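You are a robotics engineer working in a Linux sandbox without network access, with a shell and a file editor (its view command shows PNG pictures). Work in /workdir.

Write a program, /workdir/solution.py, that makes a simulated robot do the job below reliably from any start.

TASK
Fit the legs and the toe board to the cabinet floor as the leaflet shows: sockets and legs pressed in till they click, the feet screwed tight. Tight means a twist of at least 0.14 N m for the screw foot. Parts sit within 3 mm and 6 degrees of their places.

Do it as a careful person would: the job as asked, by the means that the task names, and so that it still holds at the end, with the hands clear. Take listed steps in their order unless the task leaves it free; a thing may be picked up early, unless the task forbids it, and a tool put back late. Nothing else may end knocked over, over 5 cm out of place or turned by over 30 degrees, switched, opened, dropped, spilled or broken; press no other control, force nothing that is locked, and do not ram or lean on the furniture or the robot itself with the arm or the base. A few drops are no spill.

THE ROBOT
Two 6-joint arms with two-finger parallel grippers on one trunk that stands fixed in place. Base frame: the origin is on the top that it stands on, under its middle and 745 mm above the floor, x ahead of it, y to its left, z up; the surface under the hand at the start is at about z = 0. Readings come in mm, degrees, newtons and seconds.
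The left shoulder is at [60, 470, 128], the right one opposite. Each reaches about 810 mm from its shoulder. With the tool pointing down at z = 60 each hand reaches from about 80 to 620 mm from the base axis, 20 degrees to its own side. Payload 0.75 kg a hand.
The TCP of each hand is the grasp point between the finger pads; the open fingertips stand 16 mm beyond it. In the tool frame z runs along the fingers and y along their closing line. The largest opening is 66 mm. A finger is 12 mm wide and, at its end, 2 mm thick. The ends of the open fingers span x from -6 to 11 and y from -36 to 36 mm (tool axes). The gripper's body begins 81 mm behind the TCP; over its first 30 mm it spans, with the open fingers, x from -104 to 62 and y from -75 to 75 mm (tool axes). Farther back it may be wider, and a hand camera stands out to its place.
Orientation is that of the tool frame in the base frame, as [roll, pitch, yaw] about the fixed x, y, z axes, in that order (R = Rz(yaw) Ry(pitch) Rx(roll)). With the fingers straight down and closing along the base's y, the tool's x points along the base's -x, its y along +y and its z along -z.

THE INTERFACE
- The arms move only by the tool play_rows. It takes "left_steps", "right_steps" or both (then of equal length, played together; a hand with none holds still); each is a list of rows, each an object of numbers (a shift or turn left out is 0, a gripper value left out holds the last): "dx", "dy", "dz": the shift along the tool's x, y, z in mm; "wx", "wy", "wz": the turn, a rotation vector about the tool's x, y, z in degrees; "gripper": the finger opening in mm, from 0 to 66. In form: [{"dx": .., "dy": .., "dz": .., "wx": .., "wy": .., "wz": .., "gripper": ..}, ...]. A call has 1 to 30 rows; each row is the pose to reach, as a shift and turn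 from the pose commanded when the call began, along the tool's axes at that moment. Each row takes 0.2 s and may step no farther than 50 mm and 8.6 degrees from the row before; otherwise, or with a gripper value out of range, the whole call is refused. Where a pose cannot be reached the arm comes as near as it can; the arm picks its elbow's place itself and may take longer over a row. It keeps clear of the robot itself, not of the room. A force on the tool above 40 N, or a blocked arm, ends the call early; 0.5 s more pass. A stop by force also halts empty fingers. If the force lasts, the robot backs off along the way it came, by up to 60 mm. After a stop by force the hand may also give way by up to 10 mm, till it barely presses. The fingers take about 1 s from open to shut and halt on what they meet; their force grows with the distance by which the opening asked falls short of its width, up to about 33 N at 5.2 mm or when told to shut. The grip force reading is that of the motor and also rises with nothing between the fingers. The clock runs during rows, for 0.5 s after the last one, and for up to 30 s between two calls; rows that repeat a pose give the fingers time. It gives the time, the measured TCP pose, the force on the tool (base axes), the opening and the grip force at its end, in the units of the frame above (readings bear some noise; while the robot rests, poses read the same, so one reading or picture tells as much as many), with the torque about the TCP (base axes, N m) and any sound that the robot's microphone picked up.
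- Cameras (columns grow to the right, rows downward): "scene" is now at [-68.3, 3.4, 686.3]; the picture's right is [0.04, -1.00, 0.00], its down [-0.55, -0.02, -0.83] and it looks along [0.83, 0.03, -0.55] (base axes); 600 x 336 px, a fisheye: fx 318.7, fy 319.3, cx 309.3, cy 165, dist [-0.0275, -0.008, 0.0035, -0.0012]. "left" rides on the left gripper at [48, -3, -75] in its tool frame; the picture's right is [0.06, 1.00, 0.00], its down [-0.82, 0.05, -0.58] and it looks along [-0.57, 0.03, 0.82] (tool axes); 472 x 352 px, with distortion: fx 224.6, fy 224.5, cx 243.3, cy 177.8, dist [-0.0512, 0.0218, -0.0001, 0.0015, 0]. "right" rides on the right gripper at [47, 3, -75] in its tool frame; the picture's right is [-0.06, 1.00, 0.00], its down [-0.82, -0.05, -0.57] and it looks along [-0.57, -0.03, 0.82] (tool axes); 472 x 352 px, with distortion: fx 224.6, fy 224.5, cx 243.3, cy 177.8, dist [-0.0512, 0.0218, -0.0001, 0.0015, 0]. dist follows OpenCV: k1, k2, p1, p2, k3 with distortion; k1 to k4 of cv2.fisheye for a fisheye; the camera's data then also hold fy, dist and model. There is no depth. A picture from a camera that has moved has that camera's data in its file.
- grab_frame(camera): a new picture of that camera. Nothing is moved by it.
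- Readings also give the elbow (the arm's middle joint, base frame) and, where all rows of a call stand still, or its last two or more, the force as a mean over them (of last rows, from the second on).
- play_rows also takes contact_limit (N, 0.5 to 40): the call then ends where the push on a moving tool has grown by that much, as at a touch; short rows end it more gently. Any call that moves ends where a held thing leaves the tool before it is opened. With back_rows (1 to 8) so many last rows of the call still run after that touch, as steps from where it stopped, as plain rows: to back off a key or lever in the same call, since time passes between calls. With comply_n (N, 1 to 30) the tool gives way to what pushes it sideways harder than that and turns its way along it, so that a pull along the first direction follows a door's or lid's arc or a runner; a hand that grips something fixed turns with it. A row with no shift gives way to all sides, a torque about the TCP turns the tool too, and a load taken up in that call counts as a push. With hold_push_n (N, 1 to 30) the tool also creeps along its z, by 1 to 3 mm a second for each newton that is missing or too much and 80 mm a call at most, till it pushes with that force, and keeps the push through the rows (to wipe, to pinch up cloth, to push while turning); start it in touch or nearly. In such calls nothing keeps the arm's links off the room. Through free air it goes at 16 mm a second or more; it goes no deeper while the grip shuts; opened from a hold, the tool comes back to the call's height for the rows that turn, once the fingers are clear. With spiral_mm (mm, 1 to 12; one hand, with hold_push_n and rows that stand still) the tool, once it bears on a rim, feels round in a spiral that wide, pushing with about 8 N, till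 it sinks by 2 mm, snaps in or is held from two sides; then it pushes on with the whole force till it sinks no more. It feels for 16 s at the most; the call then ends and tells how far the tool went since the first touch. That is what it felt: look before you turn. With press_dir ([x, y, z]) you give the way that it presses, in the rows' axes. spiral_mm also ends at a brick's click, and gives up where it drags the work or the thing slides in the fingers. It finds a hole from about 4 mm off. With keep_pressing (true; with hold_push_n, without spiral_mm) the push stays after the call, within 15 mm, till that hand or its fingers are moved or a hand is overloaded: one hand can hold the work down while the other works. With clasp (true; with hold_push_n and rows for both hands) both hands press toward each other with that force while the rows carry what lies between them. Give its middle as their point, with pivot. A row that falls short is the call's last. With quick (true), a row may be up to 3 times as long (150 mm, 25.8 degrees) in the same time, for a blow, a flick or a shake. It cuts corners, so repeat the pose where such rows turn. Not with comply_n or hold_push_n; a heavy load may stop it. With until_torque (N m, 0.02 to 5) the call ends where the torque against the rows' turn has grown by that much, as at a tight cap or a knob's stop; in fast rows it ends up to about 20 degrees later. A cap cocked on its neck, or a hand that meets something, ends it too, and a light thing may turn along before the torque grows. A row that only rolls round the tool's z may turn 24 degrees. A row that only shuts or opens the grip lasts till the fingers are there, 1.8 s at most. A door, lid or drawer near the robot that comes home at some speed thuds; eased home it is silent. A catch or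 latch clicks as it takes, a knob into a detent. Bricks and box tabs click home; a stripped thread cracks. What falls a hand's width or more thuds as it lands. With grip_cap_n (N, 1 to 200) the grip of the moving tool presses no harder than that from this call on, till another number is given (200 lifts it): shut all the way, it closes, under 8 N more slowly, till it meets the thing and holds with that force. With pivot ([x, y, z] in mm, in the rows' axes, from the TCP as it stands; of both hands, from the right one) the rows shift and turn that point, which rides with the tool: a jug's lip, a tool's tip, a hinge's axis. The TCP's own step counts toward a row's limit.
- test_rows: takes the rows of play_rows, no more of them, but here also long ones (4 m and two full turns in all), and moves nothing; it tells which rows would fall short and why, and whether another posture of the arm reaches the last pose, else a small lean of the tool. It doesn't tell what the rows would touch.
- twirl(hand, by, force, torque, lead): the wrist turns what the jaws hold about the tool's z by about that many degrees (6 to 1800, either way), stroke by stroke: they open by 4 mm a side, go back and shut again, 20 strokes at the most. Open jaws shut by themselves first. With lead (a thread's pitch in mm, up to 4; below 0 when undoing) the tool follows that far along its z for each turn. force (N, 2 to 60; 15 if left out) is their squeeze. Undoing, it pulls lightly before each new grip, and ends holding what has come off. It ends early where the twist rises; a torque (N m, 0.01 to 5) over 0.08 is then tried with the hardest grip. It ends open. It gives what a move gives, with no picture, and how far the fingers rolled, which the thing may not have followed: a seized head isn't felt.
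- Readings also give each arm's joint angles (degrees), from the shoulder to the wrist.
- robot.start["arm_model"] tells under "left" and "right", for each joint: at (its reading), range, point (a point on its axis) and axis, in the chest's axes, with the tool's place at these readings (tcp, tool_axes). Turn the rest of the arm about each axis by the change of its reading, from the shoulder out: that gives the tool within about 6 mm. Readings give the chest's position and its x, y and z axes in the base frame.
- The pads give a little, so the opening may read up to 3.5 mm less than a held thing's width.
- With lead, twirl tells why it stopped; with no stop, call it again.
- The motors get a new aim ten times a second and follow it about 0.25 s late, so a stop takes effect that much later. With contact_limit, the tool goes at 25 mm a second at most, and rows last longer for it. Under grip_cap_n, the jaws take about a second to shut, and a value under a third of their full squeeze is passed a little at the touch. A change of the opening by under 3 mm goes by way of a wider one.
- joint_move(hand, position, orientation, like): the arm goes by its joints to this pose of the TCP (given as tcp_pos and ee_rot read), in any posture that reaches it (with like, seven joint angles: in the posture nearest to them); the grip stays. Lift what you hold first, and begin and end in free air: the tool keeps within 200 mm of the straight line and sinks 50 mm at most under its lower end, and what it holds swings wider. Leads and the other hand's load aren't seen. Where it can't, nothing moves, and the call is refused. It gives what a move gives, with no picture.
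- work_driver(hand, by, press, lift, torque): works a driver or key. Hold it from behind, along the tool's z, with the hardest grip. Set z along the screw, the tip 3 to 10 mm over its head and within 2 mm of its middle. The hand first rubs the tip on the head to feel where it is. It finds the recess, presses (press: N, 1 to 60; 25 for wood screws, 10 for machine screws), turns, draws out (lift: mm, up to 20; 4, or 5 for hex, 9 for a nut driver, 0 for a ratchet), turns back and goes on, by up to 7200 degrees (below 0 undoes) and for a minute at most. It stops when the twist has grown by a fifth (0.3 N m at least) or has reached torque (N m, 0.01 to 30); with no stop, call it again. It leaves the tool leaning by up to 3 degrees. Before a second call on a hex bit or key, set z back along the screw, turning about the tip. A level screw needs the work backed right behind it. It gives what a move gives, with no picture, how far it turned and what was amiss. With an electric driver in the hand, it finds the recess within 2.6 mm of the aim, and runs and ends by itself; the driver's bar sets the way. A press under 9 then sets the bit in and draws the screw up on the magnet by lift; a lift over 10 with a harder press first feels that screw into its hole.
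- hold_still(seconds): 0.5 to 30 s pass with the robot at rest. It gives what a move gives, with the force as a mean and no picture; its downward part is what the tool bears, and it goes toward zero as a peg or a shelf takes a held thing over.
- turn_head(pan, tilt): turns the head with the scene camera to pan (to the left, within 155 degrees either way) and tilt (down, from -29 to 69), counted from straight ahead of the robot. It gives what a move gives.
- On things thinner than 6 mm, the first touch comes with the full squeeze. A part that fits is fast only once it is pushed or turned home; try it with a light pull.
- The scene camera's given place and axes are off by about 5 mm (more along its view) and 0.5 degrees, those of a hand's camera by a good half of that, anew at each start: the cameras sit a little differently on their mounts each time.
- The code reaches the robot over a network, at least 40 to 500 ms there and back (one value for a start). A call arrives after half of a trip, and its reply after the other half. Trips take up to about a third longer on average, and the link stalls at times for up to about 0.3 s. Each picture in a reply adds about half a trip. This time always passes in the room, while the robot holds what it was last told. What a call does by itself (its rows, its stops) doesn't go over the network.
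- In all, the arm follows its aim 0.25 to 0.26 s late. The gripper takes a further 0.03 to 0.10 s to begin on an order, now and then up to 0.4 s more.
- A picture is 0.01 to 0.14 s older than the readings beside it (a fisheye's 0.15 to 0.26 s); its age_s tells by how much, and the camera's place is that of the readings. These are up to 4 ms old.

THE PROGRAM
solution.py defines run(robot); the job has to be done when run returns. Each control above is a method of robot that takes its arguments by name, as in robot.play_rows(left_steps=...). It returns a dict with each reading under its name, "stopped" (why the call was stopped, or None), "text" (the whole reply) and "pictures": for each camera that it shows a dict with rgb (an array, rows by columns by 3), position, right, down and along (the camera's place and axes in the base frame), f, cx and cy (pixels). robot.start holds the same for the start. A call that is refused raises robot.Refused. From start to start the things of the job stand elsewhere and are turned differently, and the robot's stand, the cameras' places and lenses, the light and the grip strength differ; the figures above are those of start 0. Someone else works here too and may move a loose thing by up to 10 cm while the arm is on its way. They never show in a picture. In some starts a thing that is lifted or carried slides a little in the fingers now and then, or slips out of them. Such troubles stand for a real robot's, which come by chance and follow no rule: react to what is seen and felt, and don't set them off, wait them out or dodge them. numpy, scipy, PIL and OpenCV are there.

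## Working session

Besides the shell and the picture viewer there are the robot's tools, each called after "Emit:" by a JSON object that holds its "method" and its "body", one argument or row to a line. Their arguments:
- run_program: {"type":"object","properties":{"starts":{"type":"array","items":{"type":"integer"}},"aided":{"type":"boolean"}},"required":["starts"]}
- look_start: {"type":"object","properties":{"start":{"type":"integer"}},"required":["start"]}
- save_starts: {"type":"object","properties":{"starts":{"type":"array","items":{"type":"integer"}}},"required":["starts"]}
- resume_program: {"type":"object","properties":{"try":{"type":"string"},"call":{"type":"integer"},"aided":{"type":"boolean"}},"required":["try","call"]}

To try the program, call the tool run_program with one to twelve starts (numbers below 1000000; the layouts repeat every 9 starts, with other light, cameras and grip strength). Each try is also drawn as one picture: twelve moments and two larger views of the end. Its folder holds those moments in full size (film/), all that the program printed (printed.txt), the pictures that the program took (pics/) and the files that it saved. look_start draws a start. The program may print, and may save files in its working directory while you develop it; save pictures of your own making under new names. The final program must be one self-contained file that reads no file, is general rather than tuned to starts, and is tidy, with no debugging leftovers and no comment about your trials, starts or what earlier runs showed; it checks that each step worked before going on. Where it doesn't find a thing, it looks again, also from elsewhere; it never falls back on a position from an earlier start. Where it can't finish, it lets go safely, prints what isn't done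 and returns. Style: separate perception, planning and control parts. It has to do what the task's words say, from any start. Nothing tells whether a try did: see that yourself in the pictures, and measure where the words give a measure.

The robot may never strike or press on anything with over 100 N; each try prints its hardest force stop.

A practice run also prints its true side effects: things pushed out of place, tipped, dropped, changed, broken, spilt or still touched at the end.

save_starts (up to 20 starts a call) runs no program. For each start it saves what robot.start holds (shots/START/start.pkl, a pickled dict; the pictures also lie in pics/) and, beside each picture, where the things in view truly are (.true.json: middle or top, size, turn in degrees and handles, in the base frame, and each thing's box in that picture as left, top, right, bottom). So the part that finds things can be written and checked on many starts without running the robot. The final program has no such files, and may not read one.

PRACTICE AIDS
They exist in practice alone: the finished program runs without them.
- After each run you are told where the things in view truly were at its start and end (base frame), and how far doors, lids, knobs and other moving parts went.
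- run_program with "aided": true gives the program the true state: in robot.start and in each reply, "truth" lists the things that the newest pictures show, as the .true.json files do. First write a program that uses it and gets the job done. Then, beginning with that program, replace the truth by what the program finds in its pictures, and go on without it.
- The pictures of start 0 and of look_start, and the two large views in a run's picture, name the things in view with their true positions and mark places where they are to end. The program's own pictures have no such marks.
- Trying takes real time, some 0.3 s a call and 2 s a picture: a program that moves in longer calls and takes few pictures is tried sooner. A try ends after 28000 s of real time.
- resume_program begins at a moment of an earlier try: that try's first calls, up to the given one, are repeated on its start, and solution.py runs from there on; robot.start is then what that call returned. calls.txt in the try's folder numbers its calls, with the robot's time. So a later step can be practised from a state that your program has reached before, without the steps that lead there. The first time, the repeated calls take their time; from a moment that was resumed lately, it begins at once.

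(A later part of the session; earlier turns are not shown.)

Emit:
{"method": "run_program", "body": {
  "starts": [276,287,291,302,306,316,326,337,349,357,368,369],
  "aided": true
}}

```text
start 276: the program ran to its end; ended at 618 s after 303 calls; force stops 0; side effects: none; picture: runs/017_start276/film.png
truly, at the start (base frame, mm): toe clip middle [439.0, -150.0, 31.0], turned 90.0 degrees; toe clip middle [439.0, -235.0, 31.0], turned 90.0 degrees; short toe board middle [520.0, 435.0, 52.0], turned -180.0 degrees; leg socket middle [635.0, -150.0, 33.0], turned 90.0 degrees; cabinet leg middle [637.0, 280.0, 46.0], turned 90.0 degrees; screw foot middle [637.0, 358.0, 32.0], turned 90.0 degrees; leg socket middle [550.0, -150.0, 33.0], turned 90.0 degrees; cabinet leg middle [559.0, 280.0, 46.0], turned 90.0 degrees; screw foot middle [559.0, 358.0, 32.0], turned 90.0 degrees; leg socket middle [635.0, -235.0, 33.0], turned 90.0 degrees; cabinet leg middle [481.0, 280.0, 46.0], turned 90.0 degrees; screw foot middle [481.0, 358.0, 32.0], turned 90.0 degrees; leg socket middle [550.0, -235.0, 33.0], turned 90.0 degrees; cabinet leg middle [403.0, 280.0, 46.0], turned 90.0 degrees; screw foot middle [403.0, 358.0, 32.0], turned 90.0 degrees
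truly, at the end (base frame, mm): toe clip middle [430.0, -16.0, 49.0], turned 167.0 degrees; toe clip middle [459.0, 175.0, 49.0], turned 91.0 degrees; short toe board middle [520.0, 435.0, 52.0], turned -180.0 degrees; leg socket middle [605.0, 175.0, 38.0], turned 152.0 degrees; cabinet leg middle [475.0, -35.0, 68.0], turned 60.0 degrees; screw foot middle [637.0, 358.0, 32.0], turned 90.0 degrees; leg socket middle [605.0, -35.0, 38.0], turned 70.0 degrees; cabinet leg middle [605.0, -35.0, 68.0], turned 34.0 degrees; screw foot middle [559.0, 358.0, 32.0], turned 90.0 degrees; leg socket middle [475.0, 175.0, 38.0], turned 59.0 degrees; cabinet leg middle [605.0, 175.0, 68.0], turned 70.0 degrees; screw foot middle [481.0, 358.0, 32.0], turned 90.0 degrees; leg socket middle [475.0, -35.0, 38.0], turned 108.0 degrees; cabinet leg middle [474.0, 175.0, 68.0], turned 70.0 degrees; screw foot middle [403.0, 358.0, 32.0], turned 90.0 degrees
trouble: the left arm stopped in row 7 (left hand): the held thing left the tool; the commanded pose is now the measured one
trouble: no clip can be brought to its place
trouble: no clip can be brought to its place
trouble: no clip can be brought to its place
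trouble: no clip can be brought to its place
trouble: no clip can be brought to its place
not done: fit the clip at the near right
not done: tighten the foot at the far right
not done: tighten the foot at the near right
not done: tighten the foot at the far left
not done: tighten the foot at the near left
not done: fit the board
not done: align the foot at the far right
not done: align the foot at the near right
not done: align the foot at the far left
not done: align the foot at the near left
not done: align the board
cpu 121 time 617.5 calls 303

start 287: the program ran to its end; ended at 1389 s after 748 calls; force stops 0; side effects: none; picture: runs/017_start287/film.png
truly, at the start (base frame, mm): toe clip middle [439.0, -150.0, 31.0], turned 90.0 degrees; toe clip middle [439.0, -235.0, 31.0], turned 90.0 degrees; short toe board middle [520.0, 435.0, 52.0], turned -180.0 degrees; leg socket middle [635.0, -150.0, 33.0], turned 90.0 degrees; cabinet leg middle [637.0, 280.0, 46.0], turned 90.0 degrees; screw foot middle [637.0, 358.0, 32.0], turned 90.0 degrees; leg socket middle [550.0, -150.0, 33.0], turned 90.0 degrees; cabinet leg middle [559.0, 280.0, 46.0], turned 90.0 degrees; screw foot middle [559.0, 358.0, 32.0], turned 90.0 degrees; leg socket middle [635.0, -235.0, 33.0], turned 90.0 degrees; cabinet leg middle [481.0, 280.0, 46.0], turned 90.0 degrees; screw foot middle [481.0, 358.0, 32.0], turned 90.0 degrees; leg socket middle [550.0, -235.0, 33.0], turned 90.0 degrees; cabinet leg middle [403.0, 280.0, 46.0], turned 90.0 degrees; screw foot middle [403.0, 358.0, 32.0], turned 90.0 degrees; cabinet floor panel middle [520.0, 70.0, 21.0], turned 90.0 degrees
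truly, at the end (base frame, mm): toe clip middle [458.0, 175.0, 49.0], turned 90.0 degrees; toe clip middle [457.0, -35.0, 49.0], turned 90.0 degrees; short toe board middle [429.0, 70.0, 73.0], turned 90.0 degrees; leg socket middle [604.0, 175.0, 38.0], turned 28.0 degrees; cabinet leg middle [474.0, -35.0, 68.0], turned -62.0 degrees; screw foot middle [474.0, -35.0, 102.0], turned -141.0 degrees; cabinet leg middle [604.0, 175.0, 68.0], turned -43.0 degrees; screw foot middle [604.0, -35.0, 103.0], turned 99.0 degrees; leg socket middle [604.0, -35.0, 38.0], turned 99.0 degrees; cabinet leg middle [474.0, 175.0, 68.0], turned -9.0 degrees; screw foot middle [604.0, 175.0, 102.0], turned -97.0 degrees; cabinet leg middle [604.0, -35.0, 69.0], turned 121.0 degrees; screw foot middle [474.0, 175.0, 102.0], turned -95.0 degrees
trouble: the foot is not felt to be tight
done: sockets, legs, clips, feet and toe board are fitted
cpu 47 time 1389.1 calls 748

start 291: the program ran to its end; ended at 886 s after 449 calls; force stops 1, the hardest at 40 N; side effects: none; picture: runs/017_start291/film.png
truly, at the start (base frame, mm): toe clip middle [439.0, -150.0, 31.0], turned 90.0 degrees; toe clip middle [439.0, -235.0, 31.0], turned 90.0 degrees; short toe board middle [520.0, 435.0, 52.0], turned 180.0 degrees; leg socket middle [635.0, -150.0, 33.0], turned 90.0 degrees; cabinet leg middle [637.0, 280.0, 46.0], turned 90.0 degrees; screw foot middle [637.0, 358.0, 32.0], turned 90.0 degrees; leg socket middle [550.0, -150.0, 33.0], turned 90.0 degrees; cabinet leg middle [559.0, 280.0, 46.0], turned 90.0 degrees; screw foot middle [559.0, 358.0, 32.0], turned 90.0 degrees; leg socket middle [635.0, -235.0, 33.0], turned 90.0 degrees; cabinet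 leg middle [481.0, 280.0, 46.0], turned 90.0 degrees; screw foot middle [481.0, 358.0, 32.0], turned 90.0 degrees; leg socket middle [550.0, -235.0, 33.0], turned 90.0 degrees; cabinet leg middle [403.0, 280.0, 46.0], turned 90.0 degrees; screw foot middle [403.0, 358.0, 32.0], turned 90.0 degrees; legs leaflet middle [176.0, -11.0, 133.0], turned 89.0 degrees
truly, at the end (base frame, mm): toe clip middle [439.0, -150.0, 31.0], turned 90.0 degrees; toe clip middle [439.0, -235.0, 31.0], turned 90.0 degrees; short toe board middle [520.0, 435.0, 52.0], turned 180.0 degrees; leg socket middle [607.0, -36.0, 40.0], turned 111.0 degrees; cabinet leg middle [637.0, 280.0, 46.0], turned 90.0 degrees; screw foot middle [637.0, 358.0, 32.0], turned 90.0 degrees; leg socket middle [476.0, -35.0, 38.0], turned 124.0 degrees; cabinet leg middle [559.0, 280.0, 46.0], turned 90.0 degrees; screw foot middle [559.0, 358.0, 32.0], turned 90.0 degrees; leg socket middle [475.0, 175.0, 38.0], turned 146.0 degrees; cabinet leg middle [518.0, 19.0, 64.0], turned -66.0 degrees; screw foot middle [481.0, 358.0, 32.0], turned 90.0 degrees; leg socket middle [605.0, 175.0, 38.0], turned 105.0 degrees; cabinet leg middle [609.0, -38.0, 71.0], turned 2.0 degrees; screw foot middle [403.0, 358.0, 32.0], turned 90.0 degrees
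trouble: the left arm stopped in row 5 (left hand): the held thing left the tool; the commanded pose is now the measured one
trouble: the left arm cannot reach [608. 187.  65.]
trouble: the leg does not go in
trouble: the leg is not to be seen in the fingers
trouble: the right arm stopped in row 2 (right hand): the arm was blocked (hand on something outside); the commanded pose is now the measured one
trouble: no clear way for the right arm to [604. -24. 120.]
trouble: no clear way for the right arm to [605. -23. 123.]
not done: fit the leg at the far right
not done: fit the leg at the near right
not done: fit the leg at the far left
not done: fit the leg at the near left
not done: fit the clip at the near left
not done: fit the clip at the near right
not done: tighten the foot at the far right
not done: tighten the foot at the near right
not done: tighten the foot at the far left
not done: tighten the foot at the near left
not done: fit the board
not done: align the foot at the far right
not done: align the foot at the near right
not done: align the foot at the far left
not done: align the foot at the near left
not done: align the board
cpu 70 time 885.8 calls 449

start 302: the program ran to its end; ended at 1757 s after 903 calls; force stops 0; side effects: none; picture: runs/017_start302/film.png
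truly, at the start (base frame, mm): toe clip middle [439.0, -150.0, 31.0], turned 90.0 degrees; toe clip middle [439.0, -235.0, 31.0], turned 90.0 degrees; short toe board middle [520.0, 435.0, 52.0], turned 180.0 degrees; leg socket middle [635.0, -150.0, 33.0], turned 90.0 degrees; cabinet leg middle [637.0, 280.0, 46.0], turned 90.0 degrees; screw foot middle [637.0, 358.0, 32.0], turned 90.0 degrees; leg socket middle [550.0, -150.0, 33.0], turned 90.0 degrees; cabinet leg middle [559.0, 280.0, 46.0], turned 90.0 degrees; screw foot middle [559.0, 358.0, 32.0], turned 90.0 degrees; leg socket middle [635.0, -235.0, 33.0], turned 90.0 degrees; cabinet leg middle [481.0, 280.0, 46.0], turned 90.0 degrees; screw foot middle [481.0, 358.0, 32.0], turned 90.0 degrees; leg socket middle [550.0, -235.0, 33.0], turned 90.0 degrees; cabinet leg middle [403.0, 280.0, 46.0], turned 90.0 degrees; screw foot middle [403.0, 358.0, 32.0], turned 90.0 degrees; legs leaflet middle [170.0, 123.0, 133.0], turned 93.0 degrees
truly, at the end (base frame, mm): toe clip middle [459.0, 176.0, 49.0], turned 90.0 degrees; toe clip middle [457.0, -34.0, 49.0], turned 89.0 degrees; short toe board middle [430.0, 71.0, 73.0], turned 89.0 degrees; leg socket middle [604.0, -34.0, 38.0], turned -8.0 degrees; cabinet leg middle [604.0, -34.0, 68.0], turned 2.0 degrees; screw foot middle [474.0, -34.0, 102.0], turned -109.0 degrees; cabinet leg middle [474.0, -34.0, 68.0], turned -93.0 degrees; screw foot middle [604.0, 176.0, 103.0], turned -12.0 degrees; leg socket middle [604.0, 176.0, 38.0], turned 122.0 degrees; cabinet leg middle [604.0, 176.0, 69.0], turned 28.0 degrees; screw foot middle [474.0, 176.0, 102.0], turned -86.0 degrees; cabinet leg middle [474.0, 176.0, 68.0], turned -20.0 degrees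; screw foot middle [604.0, -34.0, 102.0], turned -102.0 degrees
trouble: the foot is not seen to be down on its leg
trouble: the foot is not felt to be tight
trouble: the foot is not seen to be down on its leg
trouble: the foot is not felt to be tight
trouble: the foot is not seen to be down on its leg
not done: tighten the foot at the far left
cpu 50 time 1757.0 calls 903

start 306: the program ran to its end; ended at 401 s after 198 calls; force stops 0; side effects: none; picture: runs/017_start306/film.png
truly, at the start (base frame, mm): toe clip middle [439.0, -150.0, 31.0], turned 90.0 degrees; toe clip middle [439.0, -235.0, 31.0], turned 90.0 degrees; short toe board middle [520.0, 435.0, 52.0], turned 180.0 degrees; leg socket middle [635.0, -150.0, 33.0], turned 90.0 degrees; cabinet leg middle [637.0, 280.0, 46.0], turned 90.0 degrees; screw foot middle [637.0, 358.0, 32.0], turned 90.0 degrees; leg socket middle [550.0, -150.0, 33.0], turned 90.0 degrees; cabinet leg middle [559.0, 280.0, 46.0], turned 90.0 degrees; screw foot middle [559.0, 358.0, 32.0], turned 90.0 degrees; leg socket middle [635.0, -235.0, 33.0], turned 90.0 degrees; cabinet leg middle [481.0, 280.0, 46.0], turned 90.0 degrees; screw foot middle [481.0, 358.0, 32.0], turned 90.0 degrees; leg socket middle [550.0, -235.0, 33.0], turned 90.0 degrees; cabinet leg middle [403.0, 280.0, 46.0], turned 90.0 degrees; screw foot middle [403.0, 358.0, 32.0], turned 90.0 degrees; legs leaflet middle [174.0, 25.0, 133.0], turned 90.0 degrees
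truly, at the end (base frame, mm): toe clip middle [439.0, -150.0, 31.0], turned 90.0 degrees; toe clip middle [439.0, -235.0, 31.0], turned 90.0 degrees; short toe board middle [520.0, 435.0, 52.0], turned 180.0 degrees; leg socket middle [604.0, -35.0, 38.0], turned 129.0 degrees; cabinet leg middle [637.0, 280.0, 46.0], turned 90.0 degrees; screw foot middle [637.0, 358.0, 32.0], turned 90.0 degrees; leg socket middle [474.0, 175.0, 38.0], turned 120.0 degrees; cabinet leg middle [559.0, 280.0, 46.0], turned 90.0 degrees; screw foot middle [559.0, 358.0, 32.0], turned 90.0 degrees; leg socket middle [604.0, 175.0, 38.0], turned 88.0 degrees; cabinet leg middle [481.0, 280.0, 46.0], turned 90.0 degrees; screw foot middle [481.0, 358.0, 32.0], turned 90.0 degrees; leg socket middle [474.0, -35.0, 38.0], turned 97.0 degrees; cabinet leg middle [403.0, 280.0, 46.0], turned 90.0 degrees; screw foot middle [403.0, 358.0, 32.0], turned 90.0 degrees
trouble: dropped on purpose
socket 3 True 158
socket 0 True 225
socket 1 True 276
trouble: dropped on purpose
socket 2 True 395
cpu 26 time 400.7 calls 198

start 316: the program ran to its end; ended at 406 s after 238 calls; force stops 0; side effects: none; picture: runs/017_start316/film.png
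truly, at the start (base frame, mm): toe clip middle [439.0, -150.0, 31.0], turned 90.0 degrees; toe clip middle [439.0, -235.0, 31.0], turned 90.0 degrees; short toe board middle [520.0, 435.0, 52.0], turned 180.0 degrees; leg socket middle [635.0, -150.0, 33.0], turned 90.0 degrees; cabinet leg middle [637.0, 280.0, 46.0], turned 90.0 degrees; screw foot middle [637.0, 358.0, 32.0], turned 90.0 degrees; leg socket middle [550.0, -150.0, 33.0], turned 90.0 degrees; cabinet leg middle [559.0, 280.0, 46.0], turned 90.0 degrees; screw foot middle [559.0, 358.0, 32.0], turned 90.0 degrees; leg socket middle [635.0, -235.0, 33.0], turned 90.0 degrees; cabinet leg middle [481.0, 280.0, 46.0], turned 90.0 degrees; screw foot middle [481.0, 358.0, 32.0], turned 90.0 degrees; leg socket middle [550.0, -235.0, 33.0], turned 90.0 degrees; cabinet leg middle [403.0, 280.0, 46.0], turned 90.0 degrees; screw foot middle [403.0, 358.0, 32.0], turned 90.0 degrees; legs leaflet middle [176.0, 58.0, 133.0], turned 93.0 degrees
truly, at the end (base frame, mm): toe clip middle [439.0, -150.0, 31.0], turned 90.0 degrees; toe clip middle [439.0, -235.0, 31.0], turned 90.0 degrees; short toe board middle [520.0, 435.0, 52.0], turned 180.0 degrees; leg socket middle [605.0, 175.0, 38.0], turned 148.0 degrees; cabinet leg middle [474.0, -34.0, 68.0], turned 59.0 degrees; screw foot middle [637.0, 358.0, 32.0], turned 90.0 degrees; leg socket middle [475.0, 175.0, 38.0], turned 112.0 degrees; cabinet leg middle [604.0, -35.0, 68.0], turned -31.0 degrees; screw foot middle [559.0, 358.0, 32.0], turned 90.0 degrees; leg socket middle [604.0, -35.0, 38.0], turned 117.0 degrees; cabinet leg middle [605.0, 175.0, 68.0], turned 90.0 degrees; screw foot middle [481.0, 358.0, 32.0], turned 90.0 degrees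; leg socket middle [474.0, -35.0, 38.0], turned 128.0 degrees; cabinet leg middle [475.0, 175.0, 68.0], turned 96.0 degrees; screw foot middle [403.0, 358.0, 32.0], turned 90.0 degrees
socket 3 True 75
leg 3 True 108
socket 0 True 168
trouble: dropped on purpose
leg 0 True 218
socket 1 True 247
trouble: dropped on purpose
leg 1 True 315
socket 2 True 377
leg 2 True 401
cpu 26 time 406.0 calls 238

start 326: the program ran to its end; ended at 1507 s after 704 calls; force stops 0; side effects: legs foot0 on the floor; picture: runs/017_start326/film.png
truly, at the start (base frame, mm): toe clip middle [439.0, -150.0, 31.0], turned 90.0 degrees; toe clip middle [439.0, -235.0, 31.0], turned 90.0 degrees; short toe board middle [520.0, 435.0, 52.0], turned 180.0 degrees; leg socket middle [635.0, -150.0, 33.0], turned 90.0 degrees; cabinet leg middle [637.0, 280.0, 46.0], turned 90.0 degrees; screw foot middle [637.0, 358.0, 32.0], turned 90.0 degrees; leg socket middle [550.0, -150.0, 33.0], turned 90.0 degrees; cabinet leg middle [559.0, 280.0, 46.0], turned 90.0 degrees; screw foot middle [559.0, 358.0, 32.0], turned 90.0 degrees; leg socket middle [635.0, -235.0, 33.0], turned 90.0 degrees; cabinet leg middle [481.0, 280.0, 46.0], turned 90.0 degrees; screw foot middle [481.0, 358.0, 32.0], turned 90.0 degrees; leg socket middle [550.0, -235.0, 33.0], turned 90.0 degrees; cabinet leg middle [403.0, 280.0, 46.0], turned 90.0 degrees; screw foot middle [403.0, 358.0, 32.0], turned 90.0 degrees; legs leaflet middle [177.0, 20.0, 133.0], turned 89.0 degrees
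truly, at the end (base frame, mm): toe clip middle [439.0, -150.0, 31.0], turned 90.0 degrees; toe clip middle [439.0, -235.0, 31.0], turned 90.0 degrees; short toe board middle [520.0, 435.0, 52.0], turned 180.0 degrees; leg socket middle [474.0, 176.0, 38.0], turned 135.0 degrees; cabinet leg middle [474.0, -34.0, 68.0], turned 50.0 degrees; leg socket middle [474.0, -34.0, 38.0], turned 77.0 degrees; cabinet leg middle [605.0, -34.0, 69.0], turned -21.0 degrees; screw foot middle [474.0, 176.0, 111.0], turned 31.0 degrees; leg socket middle [604.0, -34.0, 38.0], turned 88.0 degrees; cabinet leg middle [604.0, 176.0, 68.0], turned 109.0 degrees; screw foot middle [474.0, -34.0, 111.0], turned 34.0 degrees; leg socket middle [604.0, 176.0, 38.0], turned 83.0 degrees; cabinet leg middle [474.0, 176.0, 68.0], turned 110.0 degrees; screw foot middle [605.0, -34.0, 111.0], turned 34.0 degrees; cabinet floor panel middle [519.0, 71.0, 21.0], turned 90.0 degrees; legs jig board middle [520.0, 70.0, 21.0], turned 90.0 degrees
socket 3 True 82
leg 3 True 118
trouble: dropped on purpose
trouble: the left arm stopped in row 8 (left hand): the held thing left the tool; the commanded pose is now the measured one
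trouble: the foot is not to be seen at [427. 312.  34.]
foot 3 True 315
socket 0 True 372
leg 0 True 395
trouble: the left arm stopped in row 8 (left hand): the held thing left the tool; the commanded pose is now the measured one
foot 0 True 462
socket 1 True 495
leg 1 True 528
foot 1 True 552
socket 2 True 619
leg 2 True 642
trouble: dropped on purpose
trouble: no foot can be brought to its place
trouble: no foot can be brought to its place
trouble: no foot can be brought to its place
trouble: no foot can be brought to its place
trouble: no foot can be brought to its place
trouble: no foot can be brought to its place
time up
cpu 171 time 1506.7 calls 704

start 337: the program ran to its end; ended at 439 s after 187 calls; force stops 0; side effects: none; picture: runs/017_start337/film.png
truly, at the start (base frame, mm): toe clip middle [439.0, -150.0, 31.0], turned 90.0 degrees; toe clip middle [439.0, -235.0, 31.0], turned 90.0 degrees; short toe board middle [520.0, 435.0, 52.0], turned 180.0 degrees; leg socket middle [635.0, -150.0, 33.0], turned 90.0 degrees; cabinet leg middle [637.0, 280.0, 46.0], turned 90.0 degrees; screw foot middle [637.0, 358.0, 32.0], turned 90.0 degrees; leg socket middle [550.0, -150.0, 33.0], turned 90.0 degrees; cabinet leg middle [559.0, 280.0, 46.0], turned 90.0 degrees; screw foot middle [559.0, 358.0, 32.0], turned 90.0 degrees; leg socket middle [635.0, -235.0, 33.0], turned 90.0 degrees; cabinet leg middle [481.0, 280.0, 46.0], turned 90.0 degrees; screw foot middle [481.0, 358.0, 32.0], turned 90.0 degrees; leg socket middle [550.0, -235.0, 33.0], turned 90.0 degrees; cabinet leg middle [403.0, 280.0, 46.0], turned 90.0 degrees; screw foot middle [403.0, 358.0, 32.0], turned 90.0 degrees; legs leaflet middle [179.0, 61.0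, 133.0], turned 88.0 degrees
truly, at the end (base frame, mm): toe clip middle [439.0, -150.0, 31.0], turned 90.0 degrees; toe clip middle [445.0, -194.0, 31.0], turned -11.0 degrees; short toe board middle [520.0, 435.0, 52.0], turned 180.0 degrees; leg socket middle [475.0, 176.0, 38.0], turned 68.0 degrees; cabinet leg middle [474.0, -34.0, 68.0], turned 51.0 degrees; screw foot middle [637.0, 358.0, 32.0], turned 90.0 degrees; leg socket middle [474.0, -34.0, 38.0], turned 121.0 degrees; cabinet leg middle [559.0, 280.0, 46.0], turned 90.0 degrees; screw foot middle [559.0, 358.0, 32.0], turned 90.0 degrees; leg socket middle [635.0, -235.0, 33.0], turned 90.0 degrees; cabinet leg middle [481.0, 280.0, 46.0], turned 90.0 degrees; screw foot middle [481.0, 358.0, 32.0], turned 90.0 degrees; leg socket middle [550.0, -235.0, 33.0], turned 90.0 degrees; cabinet leg middle [475.0, 176.0, 68.0], turned 100.0 degrees; screw foot middle [403.0, 358.0, 32.0], turned 90.0 degrees
socket 1 True 82
leg 1 True 118
trouble: dropped on purpose
trouble: no clip can be brought to its place
trouble: no clip can be brought to its place
trouble: no clip can be brought to its place
trouble: no clip can be brought to its place
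trouble: no clip can be brought to its place
trouble: no clip can be brought to its place
trouble: no clip can be brought to its place
trouble: no clip can be brought to its place
clip 1 False 250
socket 0 True 324
leg 0 True 351
trouble: no clip can be brought to its place
trouble: no clip can be brought to its place
trouble: no clip can be brought to its place
trouble: no clip can be brought to its place
trouble: no clip can be brought to its place
trouble: no clip can be brought to its place
trouble: no clip can be brought to its place
trouble: no clip can be brought to its place
trouble: no clip can be brought to its place
clip 0 False 439
cpu 151 time 438.7 calls 187

start 349: the program ran to its end; ended at 399 s after 195 calls; force stops 0; side effects: none; picture: runs/017_start349/film.png
truly, at the start (base frame, mm): toe clip middle [439.0, -150.0, 31.0], turned 90.0 degrees; toe clip middle [439.0, -235.0, 31.0], turned 90.0 degrees; short toe board middle [520.0, 435.0, 52.0], turned 180.0 degrees; leg socket middle [635.0, -150.0, 33.0], turned 90.0 degrees; cabinet leg middle [637.0, 280.0, 46.0], turned 90.0 degrees; screw foot middle [637.0, 358.0, 32.0], turned 90.0 degrees; leg socket middle [550.0, -150.0, 33.0], turned 90.0 degrees; cabinet leg middle [559.0, 280.0, 46.0], turned 90.0 degrees; screw foot middle [559.0, 358.0, 32.0], turned 90.0 degrees; leg socket middle [635.0, -235.0, 33.0], turned 90.0 degrees; cabinet leg middle [481.0, 280.0, 46.0], turned 90.0 degrees; screw foot middle [481.0, 358.0, 32.0], turned 90.0 degrees; leg socket middle [550.0, -235.0, 33.0], turned 90.0 degrees; cabinet leg middle [403.0, 280.0, 46.0], turned 90.0 degrees; screw foot middle [403.0, 358.0, 32.0], turned 90.0 degrees; cabinet floor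 panel middle [520.0, 70.0, 21.0], turned 90.0 degrees
truly, at the end (base frame, mm): toe clip middle [439.0, -150.0, 31.0], turned 90.0 degrees; toe clip middle [439.0, -235.0, 31.0], turned 90.0 degrees; short toe board middle [520.0, 435.0, 52.0], turned 180.0 degrees; leg socket middle [605.0, -35.0, 38.0], turned 109.0 degrees; cabinet leg middle [637.0, 280.0, 46.0], turned 90.0 degrees; screw foot middle [637.0, 358.0, 32.0], turned 90.0 degrees; leg socket middle [475.0, -35.0, 38.0], turned 122.0 degrees; cabinet leg middle [559.0, 280.0, 46.0], turned 90.0 degrees; screw foot middle [559.0, 358.0, 32.0], turned 90.0 degrees; leg socket middle [475.0, 175.0, 38.0], turned 171.0 degrees; cabinet leg middle [481.0, 280.0, 46.0], turned 90.0 degrees; screw foot middle [481.0, 358.0, 32.0], turned 90.0 degrees; leg socket middle [605.0, 175.0, 38.0], turned 148.0 degrees; cabinet leg middle [403.0, 280.0, 46.0], turned 90.0 degrees; screw foot middle [403.0, 358.0, 32.0], turned 90.0 degrees
trouble: dropped on purpose
trouble: dropped on purpose
socket 2 True 217
socket 1 True 252
trouble: dropped on purpose
socket 0 True 355
socket 3 True 392
cpu 35 time 398.4 calls 195

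start 357: the program ran to its end; ended at 1502 s after 552 calls; force stops 0; side effects: none; picture: runs/017_start357/film.png
truly, at the start (base frame, mm): toe clip middle [439.0, -150.0, 31.0], turned 90.0 degrees; toe clip middle [439.0, -235.0, 31.0], turned 90.0 degrees; short toe board middle [520.0, 435.0, 52.0], turned -180.0 degrees; leg socket middle [635.0, -150.0, 33.0], turned 90.0 degrees; cabinet leg middle [637.0, 280.0, 46.0], turned 90.0 degrees; screw foot middle [637.0, 358.0, 32.0], turned 90.0 degrees; leg socket middle [550.0, -150.0, 33.0], turned 90.0 degrees; cabinet leg middle [559.0, 280.0, 46.0], turned 90.0 degrees; screw foot middle [559.0, 358.0, 32.0], turned 90.0 degrees; leg socket middle [635.0, -235.0, 33.0], turned 90.0 degrees; cabinet leg middle [481.0, 280.0, 46.0], turned 90.0 degrees; screw foot middle [481.0, 358.0, 32.0], turned 90.0 degrees; leg socket middle [550.0, -235.0, 33.0], turned 90.0 degrees; cabinet leg middle [403.0, 280.0, 46.0], turned 90.0 degrees; screw foot middle [403.0, 358.0, 32.0], turned 90.0 degrees
truly, at the end (base frame, mm): toe clip middle [439.0, -150.0, 31.0], turned 90.0 degrees; toe clip middle [439.0, -235.0, 31.0], turned 90.0 degrees; short toe board middle [520.0, 435.0, 52.0], turned -180.0 degrees; leg socket middle [475.0, 175.0, 38.0], turned 167.0 degrees; cabinet leg middle [670.0, 318.0, 28.0], turned 141.0 degrees; screw foot middle [637.0, 358.0, 32.0], turned 90.0 degrees; leg socket middle [474.0, -35.0, 38.0], turned 82.0 degrees; cabinet leg middle [581.0, 301.0, 28.0], turned -28.0 degrees; screw foot middle [559.0, 358.0, 32.0], turned 90.0 degrees; leg socket middle [605.0, 175.0, 38.0], turned 131.0 degrees; cabinet leg middle [474.0, -35.0, 68.0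], turned 39.0 degrees; screw foot middle [481.0, 358.0, 32.0], turned 90.0 degrees; leg socket middle [550.0, -235.0, 33.0], turned 90.0 degrees; cabinet leg middle [605.0, 175.0, 68.0], turned 89.0 degrees; screw foot middle [403.0, 358.0, 32.0], turned 90.0 degrees; cabinet floor panel middle [519.0, 70.0, 21.0], turned 90.0 degrees
socket 2 True 263
trouble: dropped on purpose
trouble: dropped on purpose
trouble: the leg is not to be seen at [425. 116.  46.]
trouble: dropped on purpose
leg 2 True 873
socket 1 True 918
leg 1 True 1009
socket 0 True 1064
trouble: no leg can be brought to its place
trouble: no leg can be brought to its place
trouble: no leg can be brought to its place
trouble: no leg can be brought to its place
trouble: no leg can be brought to its place
trouble: no leg can be brought to its place
time up
cpu 214 time 1502.1 calls 552

start 368: the program ran to its end; ended at 816 s after 390 calls; force stops 0; side effects: none; picture: runs/017_start368/film.png
truly, at the start (base frame, mm): toe clip middle [439.0, -150.0, 31.0], turned 90.0 degrees; toe clip middle [439.0, -235.0, 31.0], turned 90.0 degrees; short toe board middle [520.0, 435.0, 52.0], turned 180.0 degrees; leg socket middle [635.0, -150.0, 33.0], turned 90.0 degrees; cabinet leg middle [637.0, 280.0, 46.0], turned 90.0 degrees; screw foot middle [637.0, 358.0, 32.0], turned 90.0 degrees; leg socket middle [550.0, -150.0, 33.0], turned 90.0 degrees; cabinet leg middle [559.0, 280.0, 46.0], turned 90.0 degrees; screw foot middle [559.0, 358.0, 32.0], turned 90.0 degrees; leg socket middle [635.0, -235.0, 33.0], turned 90.0 degrees; cabinet leg middle [481.0, 280.0, 46.0], turned 90.0 degrees; screw foot middle [481.0, 358.0, 32.0], turned 90.0 degrees; leg socket middle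 [550.0, -235.0, 33.0], turned 90.0 degrees; cabinet leg middle [403.0, 280.0, 46.0], turned 90.0 degrees; screw foot middle [403.0, 358.0, 32.0], turned 90.0 degrees; legs leaflet middle [171.0, 172.0, 133.0], turned 90.0 degrees
truly, at the end (base frame, mm): toe clip middle [439.0, -150.0, 31.0], turned 90.0 degrees; toe clip middle [439.0, -235.0, 31.0], turned 90.0 degrees; short toe board middle [520.0, 435.0, 52.0], turned 180.0 degrees; leg socket middle [474.0, 175.0, 38.0], turned 130.0 degrees; cabinet leg middle [474.0, -35.0, 68.0], turned 90.0 degrees; screw foot middle [474.0, -35.0, 111.0], turned 60.0 degrees; leg socket middle [474.0, -35.0, 38.0], turned 122.0 degrees; cabinet leg middle [604.0, -34.0, 69.0], turned 71.0 degrees; screw foot middle [605.0, 175.0, 112.0], turned 50.0 degrees; leg socket middle [604.0, 175.0, 38.0], turned 152.0 degrees; cabinet leg middle [605.0, 175.0, 69.0], turned 90.0 degrees; screw foot middle [567.0, 269.0, 29.0], turned 114.0 degrees; leg socket middle [604.0, -35.0, 38.0], turned 90.0 degrees; cabinet leg middle [474.0, 175.0, 69.0], turned 84.0 degrees; screw foot middle [474.0, 176.0, 111.0], turned 27.0 degrees
socket 2 True 122
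leg 2 True 154
trouble: dropped on purpose
foot 2 True 248
socket 1 True 287
leg 1 True 328
trouble: dropped on purpose
foot 1 True 429
socket 0 True 493
leg 0 True 520
foot 0 True 548
socket 3 True 587
leg 3 True 662
trouble: dropped on purpose
trouble: no foot can be brought to its place
trouble: no foot can be brought to its place
trouble: no foot can be brought to its place
trouble: no foot can be brought to its place
trouble: no foot can be brought to its place
trouble: no foot can be brought to its place
trouble: no foot can be brought to its place
trouble: no foot can be brought to its place
foot 3 False 815
cpu 135 time 815.3 calls 390

start 369: the program ran to its end; ended at 352 s after 188 calls; force stops 0; side effects: none; picture: runs/017_start369/film.png
truly, at the start (base frame, mm): toe clip middle [439.0, -150.0, 31.0], turned 90.0 degrees; toe clip middle [439.0, -235.0, 31.0], turned 90.0 degrees; short toe board middle [520.0, 435.0, 52.0], turned 180.0 degrees; leg socket middle [635.0, -150.0, 33.0], turned 90.0 degrees; cabinet leg middle [637.0, 280.0, 46.0], turned 90.0 degrees; screw foot middle [637.0, 358.0, 32.0], turned 90.0 degrees; leg socket middle [550.0, -150.0, 33.0], turned 90.0 degrees; cabinet leg middle [559.0, 280.0, 46.0], turned 90.0 degrees; screw foot middle [559.0, 358.0, 32.0], turned 90.0 degrees; leg socket middle [635.0, -235.0, 33.0], turned 90.0 degrees; cabinet leg middle [481.0, 280.0, 46.0], turned 90.0 degrees; screw foot middle [481.0, 358.0, 32.0], turned 90.0 degrees; leg socket middle [550.0, -235.0, 33.0], turned 90.0 degrees; cabinet leg middle [403.0, 280.0, 46.0], turned 90.0 degrees; screw foot middle [403.0, 358.0, 32.0], turned 90.0 degrees; legs leaflet middle [174.0, 25.0, 133.0],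 turned 90.0 degrees
truly, at the end (base frame, mm): toe clip middle [459.0, 176.0, 49.0], turned 90.0 degrees; toe clip middle [458.0, -34.0, 49.0], turned 90.0 degrees; short toe board middle [520.0, 435.0, 52.0], turned 180.0 degrees; leg socket middle [635.0, -150.0, 33.0], turned 90.0 degrees; cabinet leg middle [474.0, -34.0, 68.0], turned 70.0 degrees; screw foot middle [637.0, 358.0, 32.0], turned 90.0 degrees; leg socket middle [474.0, -34.0, 38.0], turned 121.0 degrees; cabinet leg middle [559.0, 280.0, 46.0], turned 90.0 degrees; screw foot middle [559.0, 358.0, 32.0], turned 90.0 degrees; leg socket middle [475.0, 176.0, 38.0], turned 119.0 degrees; cabinet leg middle [481.0, 280.0, 46.0], turned 90.0 degrees; screw foot middle [481.0, 358.0, 32.0], turned 90.0 degrees; leg socket middle [550.0, -235.0, 33.0], turned 90.0 degrees; cabinet leg middle [475.0, 176.0, 68.0], turned 89.0 degrees; screw foot middle [403.0, 358.0, 32.0], turned 90.0 degrees
socket 1 True 77
leg 1 True 109
clip 1 True 140
socket 0 True 201
leg 0 True 227
trouble: dropped on purpose
trouble: dropped on purpose
clip 0 True 347
cpu 43 time 352.1 calls 188
```

```bash
cd /workdir; ls; wc -l src/*.py; cat /tmp/hope.txt | tail -40; ps aux | grep python | head
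```

```text
dev
m.png
m2.png
mk.sh
pics
runs
shots
solution.py
src
src_v1
src_v2
start0
tools_montage.py
    95 src/a_geom.py
   188 src/b_shapes.py
   229 src/c_view.py
    96 src/d_kit.py
   242 src/e_search.py
   117 src/f_kin.py
   384 src/g_plan.py
   204 src/h_arm.py
   433 src/i_skills.py
   103 src/j_job.py
  2091 total
160 socket 2 (30, 0) [577. -39.  49.] left 1.1 last True 0.1s
161 leg 0 (90, 0) [438. 126.  46.] left 1.7 last True 0.2s
162 clip 1 (0, -90) [ 565. -124.   46.] right 13.3 last False 4.6s
163 foot 1 (0, 0) [497. 266.  29.] left 1.4 last True 0.3s
164 socket 3 (0, 0) [594.  26.  48.] right 1.6 last True 0.1s
165 leg 2 (180, 0) [552. 267.  46.] left 6.9 last False 2.1s
166 clip 1 (25, 0) [449.  32.  40.] right 10.1 last False 2.7s
167 foot 0 (180, 0) [625. 259.  29.] left 8.3 last False 6.7s
168 socket 0 (0, 0) [450. 144.  48.] left 0.7 last True 0.3s
169 leg 0 (90, 0) [630. 278.  28.] left 3.2 last True 0.1s
170 clip 1 (0, 90) [612.  29.  52.] HOPELESS 6.9s
171 foot 0 (90, 0) [550. 280.  36.] left 2.1 last True 0.1s
172 socket 0 (102, 0) [461. 102.  55.] left 4.3 last True 0.2s
173 leg 0 (180, 0) [591. 291.  46.] left 6.7 last False 2.1s
174 clip 0 (25, 0) [477.  68.  40.] left 3.8 last True 0.2s
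175 foot 2 (0, 0) [540. 483.  17.] left 1.5 last True 0.2s
176 socket 2 (102, 0) [565.  66.  55.] right 6.2 last False 0.7s
177 leg 2 (90, 0) [597. 295.  28.] HOPELESS 2.5s
178 clip 1 (25, 0) [ 600. -191.   35.] right 2.2 last True 0.1s
179 foot 0 (0, 0) [484.  98.  47.] left 1.1 last True 0.2s
180 socket 2 (102, 0) [621. -10.  55.] right 6.0 last False 0.7s
181 leg 2 (180, 0) [512. 259.  46.] left 8.9 last False 2.1s
182 clip 1 (25, 0) [ 448. -159.   53.] right 0.9 last True 0.1s
183 foot 0 (180, 0) [530. 159.  47.] left 11.1 last False 5.9s
184 socket 0 (30, 0) [468. 153.  49.] left 1.0 last True 0.2s
185 leg 1 (180, 0) [472. 105.  64.] left 6.3 last False 1.9s
186 clip 0 (25, 0) [450.  28.  40.] left 1.2 last True 0.2s
187 foot 2 (90, 0) [570. 268.  36.] left 4.2 last True 0.1s
188 socket 0 (180, 0) [522.  25.  48.] left 7.2 last False 2.4s
189 leg 1 (180, 0) [443. 125.  64.] left 6.3 last False 1.8s
190 clip 0 (25, 0) [552. 117.  40.] left 2.0 last True 0.1s
191 foot 3 (0, 0) [395. 367.  49.] left 4.3 last True 0.1s
192 socket 1 (0, 0) [ 549. -140.   44.] right 0.9 last True 0.2s
193 leg 2 (180, 0) [603. 275.  46.] left 6.5 last False 1.7s
194 clip 1 (180, 0) [ 384. -116.   31.] HOPELESS 6.1s
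195 foot 1 (0, 0) [496. 268.  29.] left 1.4 last True 0.2s
196 socket 0 (30, 0) [458. -28.  49.] left 2.4 last True 0.2s
197 leg 0 (180, 0) [559. 186.  64.] left 8.2 last False 1.9s
198 clip 0 (0, -90) [404.  -8.  52.] HOPELESS 6.3s
199 foot 1 (180, 0) [479. 302.  29.] HOPELESS 6.5s
agent     7267  0.0  0.0   4320  2668 ?        S    19:51   0:00 grep python
```

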